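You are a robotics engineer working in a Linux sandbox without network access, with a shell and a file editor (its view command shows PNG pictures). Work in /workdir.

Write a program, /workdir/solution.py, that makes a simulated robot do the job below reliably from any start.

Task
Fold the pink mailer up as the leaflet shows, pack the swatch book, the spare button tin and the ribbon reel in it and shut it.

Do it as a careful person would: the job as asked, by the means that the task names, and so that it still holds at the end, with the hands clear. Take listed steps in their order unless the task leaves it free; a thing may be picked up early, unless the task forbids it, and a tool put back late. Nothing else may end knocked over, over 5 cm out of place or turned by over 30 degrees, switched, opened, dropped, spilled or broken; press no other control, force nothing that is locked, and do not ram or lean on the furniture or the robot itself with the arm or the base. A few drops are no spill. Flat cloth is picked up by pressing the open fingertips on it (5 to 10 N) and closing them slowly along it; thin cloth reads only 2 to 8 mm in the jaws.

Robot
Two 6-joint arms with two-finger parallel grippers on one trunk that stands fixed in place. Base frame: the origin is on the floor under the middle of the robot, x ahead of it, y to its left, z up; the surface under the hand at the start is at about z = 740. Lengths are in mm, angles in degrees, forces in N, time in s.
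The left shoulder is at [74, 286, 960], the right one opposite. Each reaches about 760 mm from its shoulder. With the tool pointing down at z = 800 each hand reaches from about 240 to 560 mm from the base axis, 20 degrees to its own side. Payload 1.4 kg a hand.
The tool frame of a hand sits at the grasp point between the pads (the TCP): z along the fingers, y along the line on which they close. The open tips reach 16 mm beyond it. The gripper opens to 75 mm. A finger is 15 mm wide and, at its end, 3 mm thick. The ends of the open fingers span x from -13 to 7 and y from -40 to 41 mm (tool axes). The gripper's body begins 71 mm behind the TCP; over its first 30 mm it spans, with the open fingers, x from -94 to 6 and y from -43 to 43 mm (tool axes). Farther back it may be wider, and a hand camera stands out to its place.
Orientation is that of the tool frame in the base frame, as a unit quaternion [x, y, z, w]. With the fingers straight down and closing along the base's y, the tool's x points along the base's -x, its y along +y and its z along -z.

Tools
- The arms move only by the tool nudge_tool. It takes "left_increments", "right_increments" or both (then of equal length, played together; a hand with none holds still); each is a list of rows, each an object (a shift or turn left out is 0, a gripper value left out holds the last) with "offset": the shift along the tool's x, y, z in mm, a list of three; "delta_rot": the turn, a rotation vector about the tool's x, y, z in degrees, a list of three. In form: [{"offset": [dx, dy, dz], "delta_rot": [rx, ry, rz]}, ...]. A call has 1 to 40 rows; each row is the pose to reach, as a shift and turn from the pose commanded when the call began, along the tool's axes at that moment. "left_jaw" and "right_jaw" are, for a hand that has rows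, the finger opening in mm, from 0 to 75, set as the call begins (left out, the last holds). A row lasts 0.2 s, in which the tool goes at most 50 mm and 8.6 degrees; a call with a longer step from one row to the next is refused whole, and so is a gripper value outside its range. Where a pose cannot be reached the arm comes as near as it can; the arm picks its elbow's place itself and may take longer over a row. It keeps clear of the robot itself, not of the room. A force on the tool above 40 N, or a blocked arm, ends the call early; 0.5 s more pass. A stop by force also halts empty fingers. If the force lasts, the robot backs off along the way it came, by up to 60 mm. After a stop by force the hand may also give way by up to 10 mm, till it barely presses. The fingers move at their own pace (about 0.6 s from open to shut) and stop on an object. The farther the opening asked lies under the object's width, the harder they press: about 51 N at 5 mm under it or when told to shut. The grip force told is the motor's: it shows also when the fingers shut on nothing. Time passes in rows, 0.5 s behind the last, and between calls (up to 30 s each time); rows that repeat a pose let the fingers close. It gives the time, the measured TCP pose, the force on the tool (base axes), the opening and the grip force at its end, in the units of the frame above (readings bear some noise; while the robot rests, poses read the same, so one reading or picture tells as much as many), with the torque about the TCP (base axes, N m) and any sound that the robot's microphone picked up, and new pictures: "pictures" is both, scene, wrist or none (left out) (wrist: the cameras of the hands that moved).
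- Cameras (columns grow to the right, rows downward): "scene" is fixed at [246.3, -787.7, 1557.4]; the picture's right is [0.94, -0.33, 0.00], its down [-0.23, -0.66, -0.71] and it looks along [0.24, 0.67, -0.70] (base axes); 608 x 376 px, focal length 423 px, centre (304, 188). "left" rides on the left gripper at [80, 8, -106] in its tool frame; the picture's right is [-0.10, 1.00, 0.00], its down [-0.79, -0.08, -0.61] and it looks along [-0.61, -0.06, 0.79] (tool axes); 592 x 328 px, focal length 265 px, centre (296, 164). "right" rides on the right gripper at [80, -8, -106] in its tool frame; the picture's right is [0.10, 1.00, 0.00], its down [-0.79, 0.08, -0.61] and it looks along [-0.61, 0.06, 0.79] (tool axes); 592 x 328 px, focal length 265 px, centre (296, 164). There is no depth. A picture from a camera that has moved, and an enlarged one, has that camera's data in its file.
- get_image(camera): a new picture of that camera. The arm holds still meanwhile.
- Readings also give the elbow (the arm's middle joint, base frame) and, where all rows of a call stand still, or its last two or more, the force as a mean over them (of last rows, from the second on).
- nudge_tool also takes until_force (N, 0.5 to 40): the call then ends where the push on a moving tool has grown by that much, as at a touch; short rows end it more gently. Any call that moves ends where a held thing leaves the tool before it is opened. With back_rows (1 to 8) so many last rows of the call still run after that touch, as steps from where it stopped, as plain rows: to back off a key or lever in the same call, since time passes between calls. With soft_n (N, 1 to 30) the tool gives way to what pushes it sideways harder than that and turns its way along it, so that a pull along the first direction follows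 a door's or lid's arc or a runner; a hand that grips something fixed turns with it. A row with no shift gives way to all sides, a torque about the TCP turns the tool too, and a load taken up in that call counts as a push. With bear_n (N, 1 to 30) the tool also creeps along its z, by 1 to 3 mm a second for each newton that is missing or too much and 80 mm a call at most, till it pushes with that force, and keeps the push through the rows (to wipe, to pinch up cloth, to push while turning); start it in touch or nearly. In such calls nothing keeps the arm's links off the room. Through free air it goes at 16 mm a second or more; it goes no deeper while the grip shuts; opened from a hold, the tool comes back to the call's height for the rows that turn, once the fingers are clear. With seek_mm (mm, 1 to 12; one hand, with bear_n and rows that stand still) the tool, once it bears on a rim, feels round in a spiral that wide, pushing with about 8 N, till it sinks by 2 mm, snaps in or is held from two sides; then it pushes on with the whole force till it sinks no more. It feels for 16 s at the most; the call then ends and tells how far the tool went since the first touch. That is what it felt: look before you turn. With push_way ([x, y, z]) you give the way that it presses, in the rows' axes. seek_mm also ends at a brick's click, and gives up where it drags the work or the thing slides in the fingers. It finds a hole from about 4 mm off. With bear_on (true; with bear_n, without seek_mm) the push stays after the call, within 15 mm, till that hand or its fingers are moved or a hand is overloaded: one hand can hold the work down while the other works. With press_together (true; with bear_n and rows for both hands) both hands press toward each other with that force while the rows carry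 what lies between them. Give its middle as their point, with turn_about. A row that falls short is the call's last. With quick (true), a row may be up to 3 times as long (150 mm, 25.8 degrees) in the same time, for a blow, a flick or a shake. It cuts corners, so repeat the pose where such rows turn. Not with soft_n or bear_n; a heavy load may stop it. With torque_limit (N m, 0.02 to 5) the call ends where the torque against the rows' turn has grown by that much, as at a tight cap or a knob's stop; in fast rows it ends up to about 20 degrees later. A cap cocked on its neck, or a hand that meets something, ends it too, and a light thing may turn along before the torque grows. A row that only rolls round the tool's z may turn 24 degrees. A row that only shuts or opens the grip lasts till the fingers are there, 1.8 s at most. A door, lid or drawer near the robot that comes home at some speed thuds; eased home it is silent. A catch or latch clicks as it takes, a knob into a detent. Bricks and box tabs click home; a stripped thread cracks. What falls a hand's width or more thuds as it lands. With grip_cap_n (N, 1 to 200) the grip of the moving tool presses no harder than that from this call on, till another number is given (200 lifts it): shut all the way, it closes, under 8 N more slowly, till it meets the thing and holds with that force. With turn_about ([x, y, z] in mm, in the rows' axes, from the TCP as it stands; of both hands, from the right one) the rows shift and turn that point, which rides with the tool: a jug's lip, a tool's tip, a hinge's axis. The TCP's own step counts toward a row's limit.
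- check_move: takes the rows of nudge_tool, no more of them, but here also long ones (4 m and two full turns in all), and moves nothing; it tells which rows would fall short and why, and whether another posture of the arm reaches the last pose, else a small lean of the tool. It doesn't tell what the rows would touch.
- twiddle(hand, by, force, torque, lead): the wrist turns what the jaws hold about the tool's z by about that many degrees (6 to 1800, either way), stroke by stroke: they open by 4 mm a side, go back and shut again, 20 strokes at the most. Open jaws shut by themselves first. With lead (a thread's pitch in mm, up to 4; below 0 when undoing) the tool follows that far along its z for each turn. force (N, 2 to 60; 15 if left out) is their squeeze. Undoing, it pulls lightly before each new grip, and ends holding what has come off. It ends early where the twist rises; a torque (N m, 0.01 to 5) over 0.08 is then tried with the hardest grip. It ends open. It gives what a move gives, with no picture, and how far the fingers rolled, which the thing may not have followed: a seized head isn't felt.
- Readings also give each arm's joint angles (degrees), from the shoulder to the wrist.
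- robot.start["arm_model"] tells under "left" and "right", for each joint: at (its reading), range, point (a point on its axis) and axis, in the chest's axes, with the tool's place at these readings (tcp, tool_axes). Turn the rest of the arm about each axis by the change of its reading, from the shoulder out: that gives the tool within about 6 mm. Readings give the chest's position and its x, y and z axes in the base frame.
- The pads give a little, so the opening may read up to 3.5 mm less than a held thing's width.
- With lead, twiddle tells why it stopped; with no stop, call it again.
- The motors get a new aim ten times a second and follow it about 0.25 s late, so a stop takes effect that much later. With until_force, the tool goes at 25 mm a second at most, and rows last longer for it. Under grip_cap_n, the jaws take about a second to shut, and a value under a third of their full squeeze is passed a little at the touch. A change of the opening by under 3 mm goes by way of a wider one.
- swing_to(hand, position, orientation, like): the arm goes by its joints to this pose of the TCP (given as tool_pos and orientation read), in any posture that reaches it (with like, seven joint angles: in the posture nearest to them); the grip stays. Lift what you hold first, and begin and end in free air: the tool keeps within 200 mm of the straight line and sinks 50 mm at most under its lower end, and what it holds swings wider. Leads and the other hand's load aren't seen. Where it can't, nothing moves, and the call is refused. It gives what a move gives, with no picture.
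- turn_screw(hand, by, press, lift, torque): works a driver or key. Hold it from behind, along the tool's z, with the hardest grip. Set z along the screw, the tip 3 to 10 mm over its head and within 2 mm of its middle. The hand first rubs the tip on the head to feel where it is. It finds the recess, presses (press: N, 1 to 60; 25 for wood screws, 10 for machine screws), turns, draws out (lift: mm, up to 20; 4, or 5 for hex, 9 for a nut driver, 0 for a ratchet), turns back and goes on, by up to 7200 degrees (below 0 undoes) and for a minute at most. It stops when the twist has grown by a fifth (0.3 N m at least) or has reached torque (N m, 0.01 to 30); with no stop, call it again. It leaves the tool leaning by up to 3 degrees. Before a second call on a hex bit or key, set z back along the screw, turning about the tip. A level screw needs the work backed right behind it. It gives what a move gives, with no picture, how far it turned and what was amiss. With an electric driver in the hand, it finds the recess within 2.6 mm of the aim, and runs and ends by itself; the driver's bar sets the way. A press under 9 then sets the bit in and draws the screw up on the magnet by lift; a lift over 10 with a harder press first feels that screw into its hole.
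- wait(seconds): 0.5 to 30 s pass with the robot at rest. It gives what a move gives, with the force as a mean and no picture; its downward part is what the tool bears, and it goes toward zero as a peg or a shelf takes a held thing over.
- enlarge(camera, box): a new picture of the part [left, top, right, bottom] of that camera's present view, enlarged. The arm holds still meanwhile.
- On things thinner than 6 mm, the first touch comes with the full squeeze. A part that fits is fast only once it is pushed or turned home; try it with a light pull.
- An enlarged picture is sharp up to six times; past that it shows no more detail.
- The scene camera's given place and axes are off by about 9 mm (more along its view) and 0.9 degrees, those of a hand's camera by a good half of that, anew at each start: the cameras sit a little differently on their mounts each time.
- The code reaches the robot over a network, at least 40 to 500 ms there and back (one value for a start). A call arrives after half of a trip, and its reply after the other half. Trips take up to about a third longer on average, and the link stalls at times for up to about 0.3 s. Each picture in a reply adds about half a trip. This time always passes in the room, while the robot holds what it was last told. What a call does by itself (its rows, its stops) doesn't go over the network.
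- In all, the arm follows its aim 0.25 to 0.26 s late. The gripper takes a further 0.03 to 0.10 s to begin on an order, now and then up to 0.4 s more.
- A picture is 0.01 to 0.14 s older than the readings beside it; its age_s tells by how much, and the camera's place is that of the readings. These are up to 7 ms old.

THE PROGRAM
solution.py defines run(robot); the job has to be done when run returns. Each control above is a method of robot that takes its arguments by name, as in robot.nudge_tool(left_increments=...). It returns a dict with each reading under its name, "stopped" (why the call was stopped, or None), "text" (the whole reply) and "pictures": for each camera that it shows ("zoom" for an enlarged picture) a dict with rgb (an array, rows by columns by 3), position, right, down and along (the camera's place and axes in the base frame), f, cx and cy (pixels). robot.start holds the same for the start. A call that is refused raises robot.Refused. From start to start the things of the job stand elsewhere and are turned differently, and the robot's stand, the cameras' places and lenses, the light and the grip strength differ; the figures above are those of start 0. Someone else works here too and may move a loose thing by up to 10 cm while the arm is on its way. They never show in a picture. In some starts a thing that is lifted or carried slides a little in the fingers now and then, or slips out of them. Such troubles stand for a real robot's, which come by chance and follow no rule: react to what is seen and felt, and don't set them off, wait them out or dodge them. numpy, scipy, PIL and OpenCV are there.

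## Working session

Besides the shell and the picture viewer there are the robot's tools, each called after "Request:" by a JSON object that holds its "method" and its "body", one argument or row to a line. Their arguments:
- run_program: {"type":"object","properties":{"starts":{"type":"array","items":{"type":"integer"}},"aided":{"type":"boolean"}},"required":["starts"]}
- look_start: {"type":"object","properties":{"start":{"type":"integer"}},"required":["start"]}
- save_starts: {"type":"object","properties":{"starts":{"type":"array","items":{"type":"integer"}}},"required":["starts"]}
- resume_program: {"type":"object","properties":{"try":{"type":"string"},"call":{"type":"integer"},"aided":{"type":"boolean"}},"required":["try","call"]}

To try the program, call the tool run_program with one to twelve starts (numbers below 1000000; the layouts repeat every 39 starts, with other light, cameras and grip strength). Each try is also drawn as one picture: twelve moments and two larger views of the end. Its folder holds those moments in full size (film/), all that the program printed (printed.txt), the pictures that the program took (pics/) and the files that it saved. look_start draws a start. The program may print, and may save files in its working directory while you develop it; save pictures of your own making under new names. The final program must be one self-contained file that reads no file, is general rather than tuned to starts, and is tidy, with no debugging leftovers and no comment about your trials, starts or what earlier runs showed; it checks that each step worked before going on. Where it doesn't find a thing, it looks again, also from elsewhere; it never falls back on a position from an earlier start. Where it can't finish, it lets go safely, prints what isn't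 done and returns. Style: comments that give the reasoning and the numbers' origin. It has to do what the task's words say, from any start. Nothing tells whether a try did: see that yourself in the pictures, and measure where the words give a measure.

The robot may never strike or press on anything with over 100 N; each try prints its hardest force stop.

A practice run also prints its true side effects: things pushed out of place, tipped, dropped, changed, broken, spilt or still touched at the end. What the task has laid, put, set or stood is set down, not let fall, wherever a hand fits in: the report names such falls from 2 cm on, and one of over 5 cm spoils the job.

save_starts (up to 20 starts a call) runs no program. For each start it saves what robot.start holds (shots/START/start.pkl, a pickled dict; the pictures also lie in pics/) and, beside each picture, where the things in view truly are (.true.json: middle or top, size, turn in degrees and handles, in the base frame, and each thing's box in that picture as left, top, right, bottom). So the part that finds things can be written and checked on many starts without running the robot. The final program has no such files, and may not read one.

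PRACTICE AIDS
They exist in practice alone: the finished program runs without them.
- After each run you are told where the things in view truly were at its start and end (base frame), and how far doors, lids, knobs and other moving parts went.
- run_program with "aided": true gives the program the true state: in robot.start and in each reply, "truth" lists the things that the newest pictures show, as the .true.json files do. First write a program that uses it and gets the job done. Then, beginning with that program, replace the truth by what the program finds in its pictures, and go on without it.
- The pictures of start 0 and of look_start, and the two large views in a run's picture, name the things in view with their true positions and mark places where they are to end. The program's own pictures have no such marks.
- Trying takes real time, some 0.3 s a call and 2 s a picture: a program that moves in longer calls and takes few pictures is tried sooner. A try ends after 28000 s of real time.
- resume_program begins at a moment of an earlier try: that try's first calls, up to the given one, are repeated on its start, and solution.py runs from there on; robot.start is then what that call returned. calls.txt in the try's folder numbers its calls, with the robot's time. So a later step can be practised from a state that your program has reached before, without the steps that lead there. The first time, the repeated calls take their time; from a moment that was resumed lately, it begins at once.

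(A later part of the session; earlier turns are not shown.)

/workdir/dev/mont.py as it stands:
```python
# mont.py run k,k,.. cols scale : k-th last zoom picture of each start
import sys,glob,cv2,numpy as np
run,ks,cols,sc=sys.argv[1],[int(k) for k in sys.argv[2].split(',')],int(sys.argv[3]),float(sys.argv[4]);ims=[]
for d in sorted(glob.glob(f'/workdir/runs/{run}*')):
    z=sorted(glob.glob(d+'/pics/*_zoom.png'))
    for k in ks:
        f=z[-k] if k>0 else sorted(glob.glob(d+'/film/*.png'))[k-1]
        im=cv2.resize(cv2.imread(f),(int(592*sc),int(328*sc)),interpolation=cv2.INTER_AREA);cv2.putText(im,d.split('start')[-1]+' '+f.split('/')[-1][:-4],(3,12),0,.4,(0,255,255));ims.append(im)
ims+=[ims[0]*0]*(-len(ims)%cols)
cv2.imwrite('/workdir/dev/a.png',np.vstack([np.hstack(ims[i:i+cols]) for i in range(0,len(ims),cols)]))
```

View /workdir/dev/201.png

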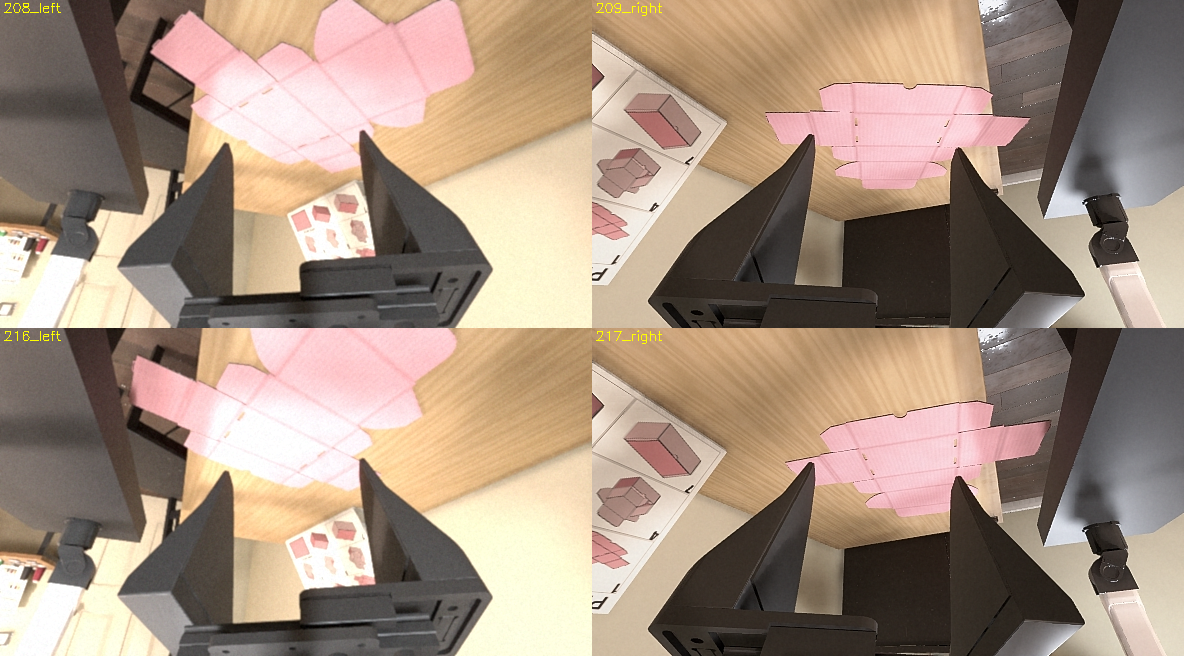

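View /workdir/dev/197.png

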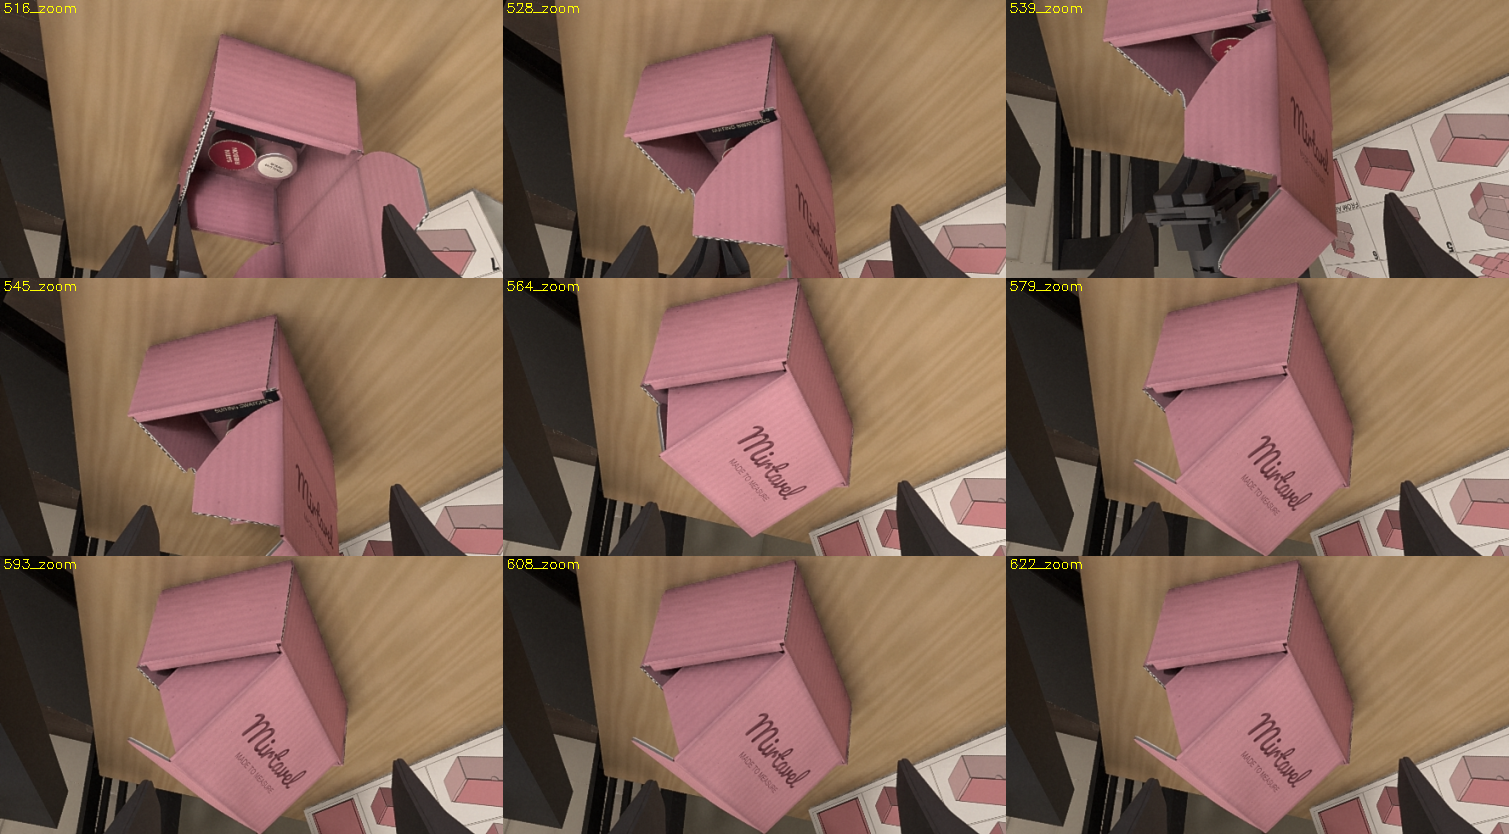

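```bash
cd /workdir; for d in runs/07[3-8]_* runs/080_*; do [ -f $d/log.txt ] && grep -q "CKPT flaps" $d/log.txt && { echo "== $d"; sed -n '/CKPT flaps/,$p' $d/log.txt | grep -E "SEE|LOOK" | sed -E 's/SEE [0-9]+: box//; s/LOOK.*met/L/; s/(R|L)(wing|inner|top)=-?[0-9]+//g' | tr -s ' ' | tr '\n' '|'; echo; }; done | cut -c1-520 | tail -70
```

```text
== runs/073_start23
 360 -41 741 -51.0 0 RbackE=91 lid=15 tuck=116| 360 -41 741 -51.0 0 RbackE=90 lid=52 tuck=120| 360 -41 741 -51.0 0 front=90 lid=84 tuck=95| 360 -41 741 -51.0 0 back=91| L 617 0.68 {'lid': (85, 84)}| 359 -40 741 -51.0 0 front=89 lid=91 tuck=88| 359 -40 741 -51.0 0| 359 -40 741 -51.0 0| L 727 0.69 {'lid': (91, 91)}|
== runs/073_start24
 350 -43 741 -51.0 0 RbackE=91 lid=14 tuck=117| 350 -43 741 -51.0 0 lid=52 tuck=120| 350 -43 741 -51.0 0 lid=86 tuck=93 front=89| 350 -43 741 -51.0 0 back=91| L 656 0.71 {'lid': (87, 86)}| 350 -43 741 -51.0 0 lid=91 tuck=88| 350 -43 741 -51.0 0| 350 -43 741 -51.0 0 | L 705 0.67 {'lid': (91, 91)}|
== runs/073_start31
 352 -40 741 -50.0 0 lid=15 tuck=114 RbackE=91| 352 -40 741 -50.0 0 lid=55 tuck=118| 352 -40 741 -50.0 0 front=90 lid=84 tuck=95| 352 -40 741 -50.0 0 back=91 | L 633 0.70 {'lid': (84, 84)}| 350 -38 741 -51.0 0 front=89 lid=91 tuck=88| 350 -39 741 -51.0 0| 350 -39 741 -51.0 0| L 763 0.73 {'lid': (91, 91)}|
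== runs/074_start40
 347 -34 741 -50.0 0 lid=13 tuck=119| 347 -34 741 -50.0 0 lid=52 tuck=120| 347 -34 741 -50.0 0 front=86 lid=79 tuck=98| 347 -34 741 -50.0 0 back=91 lid=76 tuck=99| L 630 0.72 {'lid': (76, 76)}| 346 -33 741 -51.0 0 lid=91 tuck=88| 346 -33 741 -51.0 0 front=89| 346 -33 741 -51.0 0| L 751 0.72 {'lid': (90, 91)}|
== runs/074_start47
 362 -43 741 -50.0 0 lid=15 tuck=115| 362 -43 741 -50.0 0 lid=52 tuck=121 | 362 -43 741 -50.0 0 front=83 lid=78 tuck=97| 362 -43 741 -50.0 0 back=91 lid=66 tuck=101| L 553 0.63 {'lid': (66, 66)}| 359 -40 741 -51.0 0 lid=91 tuck=88| 359 -40 741 -51.0 0 front=89| 359 -40 741 -51.0 0| L 741 0.70 {'lid': (90, 91)}|
== runs/074_start53
 370 -41 741 -50.0 0 RbackE=91 lid=13 tuck=120| 370 -41 741 -50.0 0 lid=50 tuck=122| 370 -41 741 -50.0 0 front=90 lid=83 tuck=96| 370 -41 741 -50.0 0 back=91| L 615 0.70 {'lid': (82, 83)}| 369 -40 741 -50.0 0 front=89 lid=91 tuck=88| 369 -40 741 -50.0 0| 369 -40 741 -50.0 0| L 739 0.71 {'lid': (90, 91)}|
== runs/074_start56
 355 -37 741 -50.0 0 lid=15 tuck=115| 355 -37 741 -50.0 0 lid=53 tuck=119| 355 -37 741 -50.0 0 front=87 lid=86 tuck=93| 355 -37 741 -50.0 0 back=91| L 620 0.69 {'lid': (87, 86)}| 355 -37 741 -50.0 0 lid=91 tuck=88| 355 -37 741 -50.0 0 front=89| 355 -37 741 -50.0 0| L 707 0.68 {'lid': (91, 91)}|
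== runs/074_start58
 363 -42 741 -51.0 0 lid=15 tuck=117 RbackE=91| 363 -42 741 -51.0 0 lid=52 tuck=120 RbackE=90| 363 -42 741 -51.0 0 front=84 lid=77 tuck=98| 363 -42 741 -51.0 0 back=91 lid=66 tuck=102| L 618 0.71 {'lid': (65, 66)}| 362 -40 741 -52.0 0 lid=91 tuck=88| 362 -40 741 -51.0 0 front=89| 362 -40 741 -51.0 0| L 704 0.67 {'lid': (91, 91)}|
== runs/074_start66
 363 -39 741 -50.0 0 lid=9 RbackE=91 tuck=122| 363 -39 741 -50.0 0 lid=49 tuck=124| 363 -39 741 -50.0 0 lid=84 tuck=95| 363 -39 741 -50.0 0 back=91| L 635 0.70 {'lid': (84, 84)}| 362 -39 741 -50.0 0 front=89 lid=91 tuck=88| 362 -39 741 -50.0 0| 362 -39 741 -50.0 0| L 760 0.73 {'lid': (90, 91)}|
== runs/074_start67
 361 -44 741 -50.0 0 RbackE=91 lid=15 tuck=115| 361 -44 741 -50.0 0 lid=55| 361 -44 741 -50.0 0 front=88 lid=79 tuck=98| 361 -44 741 -50.0 0 back=91| L 608 0.71 {'lid': (79, 79)}| 359 -42 741 -51.0 0 lid=91 tuck=88| 359 -42 741 -51.0 0 front=89| 359 -42 741 -51.0 0| L 776 0.74 {'lid': (90, 91)}|
== runs/074_start73
 360 -40 741 -50.0 0 RbackE=91 lid=15 tuck=118| 360 -40 741 -50.0 0 lid=51 tuck=121| 360 -40 741 -50.0 0 front=87 lid=77 tuck=99| 360 -39 741 -50.0 0 lid=69 back=91 tuck=103| L 544 0.68 {'lid': (68, 69)}| 357 -37 741 -51.0 0 lid=91 tuck=88| 358 -37 741 -51.0 0 front=89| 358 -37 741 -51.0 0| L 722 0.71 {'lid': (91, 91)}|
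== runs/074_start76
 357 -39 741 -50.0 0 back=86 lid=12 tuck=119| 357 -39 741 -50.0 0 lid=53 tuck=121| 357 -39 741 -50.0 0 front=83 lid=78 tuck=97| 357 -39 741 -50.0 0 back=91 lid=63 tuck=101| L 575 0.66 {'lid': (63, 63)}| 355 -35 741 -51.0 0 lid=91 tuck=88| 355 -35 741 -51.0 0 front=89| 355 -35 741 -51.0 0| L 738 0.71 {'lid': (91, 91)}|
== runs/077_start100
 366 -40 741 -50.0 0 lid=12 tuck=116| 366 -40 741 -50.0 0 lid=52 tuck=120| 366 -40 741 -50.0 0 front=88 lid=86 tuck=93| 366 -40 741 -50.0 0 back=91| L 639 0.71 {'lid': (86, 86)}| 366 -40 741 -50.0 0 lid=91 tuck=88| 366 -40 741 -50.0 0 front=89| 366 -40 741 -50.0 0| L 689 0.66 {'lid': (91, 91)}|
== runs/077_start108
 372 -37 741 -49.0 0 lid=13 tuck=115| 372 -37 741 -49.0 0 lid=52 tuck=120| 372 -37 741 -49.0 0 front=90 lid=85 tuck=94| 372 -37 741 -49.0 0 back=91| L 631 0.70 {'lid': (85, 85)}| 371 -36 741 -50.0 0 front=89 lid=91 tuck=88| 371 -36 741 -50.0 0| 371 -36 741 -50.0 0| L 747 0.71 {'lid': (90, 91)}|
== runs/077_start113
 362 -40 741 -50.0 0 lid=12 tuck=119| 362 -40 741 -50.0 0 lid=53 tuck=120| 362 -40 741 -50.0 0 front=83 lid=78 tuck=98| 362 -40 741 -50.0 0 back=91 lid=67 tuck=101| L 602 0.70 {'lid': (66, 67)}| 360 -36 741 -51.0 0 lid=91 tuck=88 | 360 -37 741 -51.0 0| 360 -37 741 -51.0 0| L 707 0.67 {'lid': (91, 91)}|
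== runs/077_start78
 348 -41 741 -51.0 0 lid=15 tuck=115| 348 -41 741 -51.0 0 lid=55| 348 -41 741 -51.0 0 front=90 lid=84 tuck=95| 348 -41 741 -51.0 0 back=91| L 636 0.71 {'lid': (84, 84)}| 346 -38 741 -51.0 0 front=89 lid=91 tuck=88| 346 -39 741 -51.0 0| 346 -39 741 -51.0 0| L 744 0.71 {'lid': (90, 91)}|
== runs/077_start80
 371 -42 741 -50.0 0 lid=13 tuck=122 RbackE=91| 371 -42 741 -50.0 0 lid=50 tuck=126| 371 -42 741 -50.0 0 front=86 lid=77 tuck=99| 371 -42 741 -50.0 0 back=91 lid=62 tuck=104| L 615 0.72 {'lid': (61, 62)}| 369 -39 741 -51.0 0 lid=91 tuck=88| 369 -39 741 -51.0 0 front=89| 369 -39 741 -51.0 0| L 740 0.71 {'lid': (90, 91)}|
== runs/077_start81
 358 -39 741 -50.0 0 lid=16 tuck=115 RbackE=91| 358 -39 741 -50.0 0 lid=56| 358 -39 741 -50.0 0 lid=82 front=88 tuck=96| 358 -39 741 -50.0 0 back=91 lid=83| L 635 0.71 {'lid': (83, 83)}| 357 -38 741 -51.0 0 lid=91 tuck=88| 357 -38 741 -51.0 0 front=89| 357 -38 741 -51.0 0| L 748 0.71 {'lid': (90, 91)}|
== runs/077_start82
 351 -49 741 -51.0 0 RbackE=91 lid=13 tuck=115| 351 -49 741 -51.0 0 lid=53 tuck=119| 351 -49 741 -51.0 0 lid=84 tuck=95| 351 -49 741 -51.0 0 back=91| L 626 0.71 {'lid': (84, 84)}| 349 -47 741 -51.0 0 front=89 lid=91 tuck=88| 349 -47 741 -51.0 0| 349 -47 741 -51.0 0| L 751 0.72 {'lid': (90, 91)}|
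== runs/077_start84
 353 -43 741 -51.0 0 RbackE=91 lid=14 tuck=115| 353 -43 741 -51.0 0 lid=54 tuck=117| 353 -43 741 -51.0 0 front=90 lid=84 tuck=96| 353 -43 741 -51.0 0 back=91| L 594 0.66 {'lid': (84, 84)}| 351 -42 741 -51.0 0 front=89 lid=91 tuck=88| 352 -42 741 -51.0 0| 352 -42 741 -51.0 0| L 750 0.72 {'lid': (91, 91)}|
== runs/077_start85
 361 -42 741 -51.0 0 lid=11 tuck=123| 361 -42 741 -51.0 0 lid=51 tuck=122| 361 -42 741 -51.0 0 lid=77 tuck=99 front=85| 361 -42 741 -51.0 0 lid=66 back=91 tuck=103| L 567 0.65 {'lid': (66, 66)}| 360 -41 741 -51.0 0 lid=91 tuck=88| 360 -41 741 -51.0 0 front=89| 360 -41 741 -51.0 0| L 727 0.70 {'lid': (90, 91)}|
== runs/077_start87
 372 -39 741 -50.0 0 lid=10 tuck=122| 372 -39 741 -50.0 0 lid=51 front=90 tuck=124| 372 -39 741 -50.0 0 lid=79 front=83 tuck=97| 371 -39 741 -50.0 0 back=91 lid=61 tuck=102| L 639 0.75 {'lid': (60, 61)}| 367 -34 741 -51.0 0 lid=91 tuck=88| 368 -34 741 -51.0 0| 368 -34 741 -51.0 0| L 736 0.71 {'lid': (90, 91)}|
== runs/077_start94
 361 -39 741 -50.0 0 front=90 lid=12 tuck=118| 361 -39 741 -50.0 0 lid=52 tuck=121| 361 -39 741 -50.0 0 front=84 lid=77 tuck=98| 361 -39 741 -50.0 0 back=91 lid=64 tuck=102| L 627 0.72 {'lid': (64, 64)}| 358 -34 741 -52.0 0 lid=91 tuck=88| 358 -34 741 -52.0 0| 358 -34 741 -52.0 0| L 751 0.72 {'lid': (90, 91)}|
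== runs/080_start87
 371 -38 741 -50.0 0 RbackE=91 lid=15 tuck=119| 371 -38 741 -50.0 0 lid=53 tuck=120| 371 -38 741 -50.0 0 lid=78 front=87 tuck=99| 371 -38 741 -50.0 0 back=91| L 607 0.72 {'lid': (77, 78)}| 367 -35 741 -51.0 0 lid=91 tuck=88| 367 -35 741 -51.0 0 front=89| 367 -35 741 -51.0 0| L 724 0.70 {'lid': (90, 91)}|
```

```bash
cd /workdir; python3 dev/mont.py 08[12]_ 2 6 0.45; cat src/b_arm.py src/c_motion.py
```

```text
# ---------------------------------------------------------------- arm model

# Link lengths and joint ranges are those of robot.start["arm_model"].
SIDES = {"left": 1, "right": -1}
JOINT_RANGE = np.array([[-148, 173], [-88, 118], [22, 175], [-88, 88], [2, 178], [-118, 118.]])
UPPER_ARM, FOREARM, FOREARM_RISE, WRIST, HAND, HAND_OFFSET = 264, 245, 60, 74, 166.3, 44
TOOL_AT_ZERO = np.array([[0, 0, 1.], [0, 1, 0], [-1, 0, 0]])
DOWN = np.diag([-1., 1, -1])
TIP = 16                                    # the fingertips reach this far beyond the TCP
# Degrees by which friction keeps each joint behind its aim, and the joints' stiffness in N mm a degree.
FRICTION_LAG = np.array([0.25, 0.6, 0.55, 0.35, 0.42, 0.42])
STIFFNESS = np.radians([80e3, 80e3, 80e3, 10e3, 10e3, 10e3])
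# One sigma of what is unknown of an arm: joint zeros (deg), camera mount (deg, mm), sag (deg a N m),
# play under gravity (deg), link lengths (mm), stand (deg, mm), play behind the last motion (deg).
ARM_SIGMA = np.r_[0.7, 0.8, 1.2, 4, 2, 4, [0.5] * 3, [3.5] * 3, 0.07, 0.2, 0.5, 0.8, 0.06, 0.1, 0.15, 0.15,
                  [2] * 3, 0.4, 0.6, 0.2, 12, 6, 3, [0.06] * 6]
PLAY = np.array([0.15, 0.05, 0.02, 0.05, 0.1, 0.1])
# The stand that carries the arms, with the margin that the robot keeps from it (found with check_move).
STAND_X, STAND_Z = 160, 860
OWN_ARM = 80                                # the camera stays this far from the middle of its own shoulder and upper arm
WALL = 540                                  # until the table's ends have been seen, the hands stay this near its middle
# Balls (tool x, y, z, radius) that cover the camera, the gripper's body and the wrist.
HAND_BALLS = np.array([[87, 0, -115, 24], [-75, 30, -80, 20], [-75, -30, -80, 20], [-15, 30, -80, 20],
                       [-15, -30, -80, 20], [-44, 0, -115, 38], [-44, 0, -166, 48]])


def chain(side, q, stretch=(0, 0, 0)):
    """Tool pose, and a point on and the direction of each joint's axis."""
    foot = np.array([60, 300. * side, 960])
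    turned = rot([0, 0, -side * q[0]])
    shoulder = foot + 20 * turned[:, 0]
    across = turned[:, 1]
    elbow = shoulder + turned @ rot([0, q[1], 0]) @ [0, 0, UPPER_ARM + stretch[0]]
    wrist = elbow + turned @ rot([0, q[1] + q[2] - 90, 0]) @ [FOREARM + stretch[1], 0, FOREARM_RISE]
    pitched = turned @ rot([0, q[1] + q[2] + q[3] - 90, 0])
    knuckle = wrist + (WRIST + stretch[2]) * pitched[:, 0]
    hand = pitched @ rot([0, 0, side * (q[4] - 90)]) @ rot([-side * q[5], 0, 0])
    tool = pose(hand @ TOOL_AT_ZERO, knuckle + hand @ [HAND, 0, -HAND_OFFSET])
    return (tool, np.array([foot, shoulder, elbow, wrist, knuckle, knuckle]),
            np.array([-side * EZ, across, across, across, side * pitched[:, 2], -side * hand[:, 0]]))


def joints_for(side, tool):
    """Joint angles for a tool pose (elbow up), and the room left to the nearest limit (below 0: out of reach)."""
    knuckle = tool[:3, 3] - HAND * tool[:3, 2] - HAND_OFFSET * tool[:3, 0] - [60, 300 * side, 960]
    azimuth = math.atan2(knuckle[1], knuckle[0])
    hand = rot([0, 0, -math.degrees(azimuth)]) @ tool[:3, :3] @ TOOL_AT_ZERO.T
    yaw = math.asin(max(-1, min(1, hand[1, 0])))
    pitch = (math.atan2(-hand[2, 0], hand[0, 0]) + math.pi / 2) % (2 * math.pi) - math.pi / 2
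    roll = math.atan2(-hand[1, 2], hand[1, 1])
    out = math.hypot(knuckle[0], knuckle[1]) - 20 - WRIST * math.cos(pitch)
    up = knuckle[2] + WRIST * math.sin(pitch)
    reach, lower = math.hypot(out, up), math.hypot(FOREARM, FOREARM_RISE)
    bend = math.acos(max(-1, min(1, (reach ** 2 - UPPER_ARM ** 2 - lower ** 2) / (2 * UPPER_ARM * lower))))
    shoulder = math.atan2(out, up) - math.atan2(lower * math.sin(bend), UPPER_ARM + lower * math.cos(bend))
    elbow = bend + math.atan2(FOREARM_RISE, FOREARM)
    q = np.degrees([-side * azimuth, shoulder, elbow, pitch - shoulder - elbow + math.pi / 2,
                    math.pi / 2 + side * yaw, -side * roll])
    room = min((q - JOINT_RANGE[:, 0]).min(), (JOINT_RANGE[:, 1] - q).min())
    return q, room - max(0, reach - UPPER_ARM - lower)


def gravity_torque(side, q):
    """Rough torque of the links' weight on each joint in N m; only its course with the posture matters."""
    tool, at, axes = chain(side, q)
    centres = np.array([(at[1] + at[2]) / 2, (at[2] + at[3]) / 2, (at[3] + at[4]) / 2,
                        at[4] + 20 * tool[:3, 2], at[4] + 80 * tool[:3, 2]])
    weights = 9.81e-3 * np.array([1.5, 1.0, 0.45, 0.4, 0.7])
    levers = np.array([weights[j - 1:] @ (centres[j - 1:] - at[j]) for j in range(1, 5)])
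    return axes[1:5, 1] * levers[:, 0] - axes[1:5, 0] * levers[:, 1]


def true_pose(side, q, errors, way=0, load=None):
    """Where the tool really is at the motor angles q, if the arm has these errors (see ARM_SIGMA)."""
    load = gravity_torque(side, q) if load is None else load
    real = q + errors[:6] + (errors[29:35] - PLAY) * way
    real[1:5] += errors[12:16] * load + errors[16:20] * np.tanh(load / 0.15)
    stand = shifted(turn_about(np.array([60, 300. * side, 960]), errors[23:26]), errors[26:29])
    return stand @ chain(side, real, errors[20:23])[0]


def camera_mount(side, errors):
    """The hand camera (x right, y down, z along) in the tool frame: the stated mount plus its error."""
    along = unit([-0.609, -0.060 * side, 0.791])
    right = unit([-0.098 * side, 0.995, 0])
    stated = pose(np.c_[right, np.cross(along, right), along], [79.6, 7.8 * side, -106])
    return stated @ pose(rot(errors[6:9]), errors[9:12])


def hand_pose(tip, yaw=0, lean=(0, 0), finger=(0, 0)):
    """Tool pose that has the point `finger` (tool x, y) of the fingers' end at `tip`.

    At yaw 0 the camera is on the -x side; lean is the way (x, y) and the angle by which the wrist leans over.
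    """
    axes = rot([-lean[1], lean[0], 0]) @ rot([0, 0, yaw]) @ DOWN
    return pose(axes, np.asarray(tip, float) - axes @ [finger[0], finger[1], TIP])


class Arm:
    """One arm: what it was told, what it reads, and the errors that turn readings into true poses."""

    def __init__(self, name, reading):
        self.name, self.side, self.end = name, SIDES[name], name[0].upper()
        self.errors = np.zeros(len(ARM_SIGMA))
        self.gains = np.ones(3)             # what takes the colour cast out of its camera's pictures
        self.read(reading)
        self.aim = self.q.copy()            # the joint angles of the commanded pose
        self.goal = self.q.copy()           # the same without the lead that makes up for friction
        self.way = np.zeros(6)              # the way each joint went last
        self.push = np.zeros(3)             # the force with which the fingertips are meant to push
        self.jaw = self.opening
        self.wall = WALL                    # how far to its own side the furniture begins
        self.anchor, self.weight = None, 0  # the pose in which it holds the mailer down, and the force
        self.load = None                    # the thing that it carries

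    def read(self, reading):
        stated = pose(Rotation.from_quat(reading[self.name + "_orientation"]).as_matrix(),
                      reading[self.name + "_tool_pos"])
        self.q = joints_for(self.side, stated)[0]
        self.opening = reading[self.name + "_opening"]
        self.joints = list(reading[self.name + "_joint angles"])

    def pose_at(self, q):
        return true_pose(self.side, q, self.errors)

    @property
    def pose(self):
        return true_pose(self.side, self.q, self.errors, self.way)

    @property
    def tip(self):
        return apply(self.pose, [0, 0, TIP])

    @property
    def target(self):
        return self.pose_at(self.goal - self.give(self.goal - self.give(self.goal, self.push), self.push))

    @property
    def lag(self):
        """How far something holds the fingertips off their target."""
        return np.linalg.norm(self.tip - apply(self.target, [0, 0, TIP]))

    def solve(self, tool):
        """Motor angles that truly bring the tool to this pose, and their room."""
        stated = tool
        for _ in range(3):
            stated = stated @ inverse(self.pose_at(joints_for(self.side, stated)[0])) @ tool
        return joints_for(self.side, stated)

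    def room(self, tool, push=(0, 0, 0)):
        """How much room a pose leaves: degrees to the joints' ends, or half the mm to the robot and the furniture."""
        q, room = self.solve(tool)
        q = q + self.give(q, push)
        stated, at, axes = chain(self.side, q)
        room = min(room, (q - JOINT_RANGE[:, 0]).min(), (JOINT_RANGE[:, 1] - q).min())
        # Two more balls cover the wrist's motors, one of which stands out by 90 mm.
        motors, radii = [at[3], at[4] + 60 * self.side * axes[4]], np.r_[HAND_BALLS[:, 3], 45, 42]
        for frame in (tool, stated):
            x, y, z = np.r_[apply(frame, HAND_BALLS[:, :3]), motors].T
            gaps = np.minimum(np.hypot(np.maximum(x - STAND_X, 0), np.maximum(z - STAND_Z, 0)), self.wall - self.side * y)
            room = min(room, (gaps - radii).min() / 2)
        own = np.linspace([at[0] - 80 * EZ, at[1]], [at[0], at[2]], 6).reshape(-1, 3)
        return min(room, (np.linalg.norm(own - apply(stated, HAND_BALLS[0, :3]), axis=1).min() - OWN_ARM) / 2)

    def within_reach(self, tool):
        """Motor angles for this pose, or if the joints end before it, for one turned a little about the fingertips."""
        q, room = self.solve(tool)
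        if room > 1:
            return q
        tip = apply(tool, [0, 0, TIP])
        for angle in range(2, 25, 2):
            turned = max((turn_about(tip, angle * axis) @ tool for axis in ALL_ROUND), key=self.room)
            if self.room(turned) > 1:
                return self.solve(turned)[0]
        raise Trouble(f"the {self.name} hand cannot reach {np.round(tip)}")

    def give(self, q, force):
        """By how many degrees the soft joints give when the fingertips push with this force."""
        tool, at, axes = chain(self.side, q)
        return np.cross(axes, apply(tool, [0, 0, TIP]) - at) @ force / STIFFNESS

    def softness(self, q):
        """The matrix that turns a force on the fingertips into the mm by which they give."""
        tool, at, axes = chain(self.side, q)
        levers = np.cross(axes, apply(tool, [0, 0, TIP]) - at)
        return np.radians(levers.T / STIFFNESS) @ levers

    def force(self):
        """The force with which the fingertips push, from how far the joints stand off their aim."""
        tool, at, axes = chain(self.side, self.q)
        levers = np.radians(np.cross(axes, apply(tool, [0, 0, TIP]) - at))
        scale = np.radians(1) * STIFFNESS
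        return np.linalg.lstsq(levers / (scale * FRICTION_LAG)[:, None], (self.goal - self.q) / FRICTION_LAG,
                               rcond=None)[0]


# ---------------------------------------------------------------- moving

class Robot:
    """Both arms, moved along paths of true poses."""

    def __init__(self, robot):
        self.robot = robot
        self.arms = {name: Arm(name, robot.start) for name in SIDES}
        self.left, self.right = self.arms["left"], self.arms["right"]
        self.clicks = 0                     # of tabs that went home
        self.locked = set()                 # the ends (R, L) whose walls are locked
        self.box, self.angles = None, {}    # the mailer's frame and its hinges' angles, as far as they are known

    def other(self, arm):
        return self.left if arm is self.right else self.right

    def call(self, tool, **arguments):
        reply = getattr(self.robot, tool)(**arguments)
        if "left_tool_pos" in reply:
            for arm in self.arms.values():
                arm.read(reply)
        self.clicks += reply.get("heard", "").count("click")
        return reply

    def line(self, arm, stations, step=25, turn=6, push=(0, 0, 0)):
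        """Joint angles for rows along straight lines through these poses, while the push grows to `push`.

        A station is a pose, or a pose with a push of its own.
        """
        rows, last = [], arm.target
        for station in stations:
            goal, force = station if isinstance(station, tuple) else (station, push)
            force = np.asarray(force, float)
            far, angle = distance(last, goal)
            q = arm.solve(goal)[0]
            far += distance(chain(arm.side, q + arm.give(q, force - arm.push))[0], chain(arm.side, q)[0])[0]
            count = max(1, math.ceil(max(far / step, angle / turn) - 1e-3))
            for share in np.arange(1, count + 1) / count:
                q = arm.within_reach(between(last, goal, share))
                rows.append(q + arm.give(q, arm.push + share * (force - arm.push)))
            last, arm.push = goal, force
        return rows

    def lead(self, rows):
        """For each arm rows of (goal, aim, way): the aim is ahead of the goal by each joint's friction lag."""
        led, parts = {}, 1
        for arm, path in rows.items():
            states = [(arm.goal, arm.aim, arm.way)]
            for q in path:
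                way = np.clip(states[-1][2] + (q - states[-1][0]) / 0.15, -1, 1)
                states.append((q, q + FRICTION_LAG * way, way))
            tools = [chain(arm.side, aim)[0] for _, aim, _ in states]
            # A row may go 50 mm and 8.6 degrees; longer ones are split.
            parts = np.maximum(parts, np.ceil((np.array(list(map(distance, tools, tools[1:]))) / [47, 8.2]).max(1)))
            led[arm] = np.array(states)
        return {arm: [row for k, count in enumerate(parts) for row in np.linspace(*states[k:k + 2], int(count) + 1)[1:]]
                for arm, states in led.items()}

    def play(self, rows, jaws=None, rest=0, **options):
        """Send rows of joint angles, {arm: rows}."""
        jaws = jaws or {}
        rows = {**{arm: [arm.goal] for arm in jaws}, **rows}
        count = max(map(len, rows.values())) + rest
        rows = self.lead({arm: path + path[-1:] * (count - len(path)) for arm, path in rows.items()})
        moving, resumed = list(rows), 0
        while any(rows.values()):
            arguments = dict(options)
            for arm, path in rows.items():
                back, steps = inverse(chain(arm.side, arm.aim)[0]), []
                for arm.goal, arm.aim, arm.way in path[:40]:
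                    step = back @ chain(arm.side, arm.aim)[0]
                    steps.append({"offset": step[:3, 3].tolist(), "delta_rot": rotvec(step).tolist()})
                arguments[arm.name + "_increments"] = steps
                if arm in jaws:
                    arm.jaw = arguments[arm.name + "_jaw"] = float(jaws[arm])
            reply = self.call("nudge_tool", **arguments)
            stop = reply["stopped"] or next((key for key in reply if "out of reach" in key), None)
            if not stop:
                rows = {arm: path[40:] for arm, path in rows.items()}
                continue
            row = re.search(r"row (\d+)", stop)
            done = int(row.group(1)) - 1 if row else 0
            rows = {arm: [goal for goal, _, _ in rows[arm][min(done, len(rows[arm]) - 1):]] if arm in rows
                    else [arm.goal] for arm in self.arms.values()}
            for arm in rows:
                self.take_stock(arm)
            resumed += 1
            # Card that snaps away from the fingers reads as a lost hold, and it may jolt the hand that stands still.
            # Neither is a reason to give up the move: the caller checks what came of it.
            harmless = "held thing left" in stop or any(f"({arm.name} hand)" in stop for arm in rows if arm not in moving)
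            if not harmless or resumed > 4:
                for arm in rows:
                    arm.push = np.zeros(3)
                raise Stopped("a move ended early: " + stop)
            count = max(map(len, rows.values()))
            rows = self.lead({arm: list(np.linspace(arm.q, path[0], 5)[1:]) + path + path[-1:] * (count - len(path))
                              for arm, path in rows.items()})

    def take_stock(self, arm):
        """A stop changes the commanded poses of both arms by an unknown amount. An absolute order makes it known."""
        arm.aim, arm.goal, arm.way = arm.q.copy(), arm.q.copy(), np.zeros(6)
        tool = chain(arm.side, arm.aim)[0]
        with contextlib.suppress(self.robot.Refused):
            self.call("swing_to", hand=arm.name, position=tool[:3, 3].tolist(), like=arm.joints,
                      orientation=Rotation.from_matrix(tool[:3, :3]).as_quat().tolist())

    def move(self, arm, *stations, step=25, turn=6, jaw=None, rest=0, push=(0, 0, 0), **options):
        self.play({arm: self.line(arm, stations, step, turn, push)}, None if jaw is None else {arm: jaw}, rest, **options)

    def grip(self, arm, jaw, **options):
        self.play({}, {arm: jaw}, rest=3, **options)

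    def swing(self, arm, goal, jaw=None, rest=0):
        """Go to a pose by the shortest way of the joints."""
        q, far = arm.within_reach(goal), distance(arm.target, goal)
        count = int(max(np.abs(q - arm.goal).max() / 4.5, far[0] / 30, far[1] / 6)) + 1
        self.play({arm: [arm.goal + (q - arm.goal) * (k + 1) / count for k in range(count)]},
                  None if jaw is None else {arm: jaw}, rest)

    def press_on(self, arm, goal, limit, slack=1.5, tries=3):
        """Push harder, up to `limit` N, until the soft arm has really brought the fingertips to this pose."""
        for _ in range(tries):
            short = apply(goal, [0, 0, TIP]) - arm.tip
            if np.linalg.norm(short) < slack:
                return True
            push = arm.push + np.linalg.solve(arm.softness(arm.q), short)
            self.move(arm, goal, step=5, push=push * min(1, limit / np.linalg.norm(push)))
        return np.linalg.norm(apply(goal, [0, 0, TIP]) - arm.tip) < slack

    def retreat(self, arm, goals):
        """Go to the first of these poses that leaves room enough, or as far toward it as the robot allows."""
        with contextlib.suppress(Stopped):
            self.move(arm, max(goals, key=lambda goal: min(arm.room(goal), 2)))

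    def rise(self, arm, height):
        """Straight up, or as near to that as the arm reaches, till the fingertips are this high over the table."""
        target = arm.target
        up = max(0, TABLE + height - apply(target, [0, 0, TIP])[2])
        home = unit(([60, 300 * arm.side, 0] - target[:3, 3]) * [1, 1, 0])
        self.retreat(arm, [shifted(target, up * (EZ + slope * home)) for slope in (0, 0.2, -0.2, 0.5, -0.5, 1)])

    def back_off(self, arm):
        """After a stop: let go of any card, and draw the fingers out along their own line."""
        if 1 < arm.opening < 15:
            self.grip(arm, arm.opening + 15)
        self.retreat(arm, [arm.target @ pose(origin=(0, 0, -far)) for far in (70, 45, 20)])

    def park(self, arm):
        self.swing(arm, hand_pose([330, 400 * arm.side, 930], -35 * arm.side))Traceback (most recent call last):
  File "/workdir/dev/mont.py", line 7, in <module>
    f=z[-k] if k>0 else sorted(glob.glob(d+'/film/*.png'))[k-1]
      ~^^^^
IndexError: list index out of range
```

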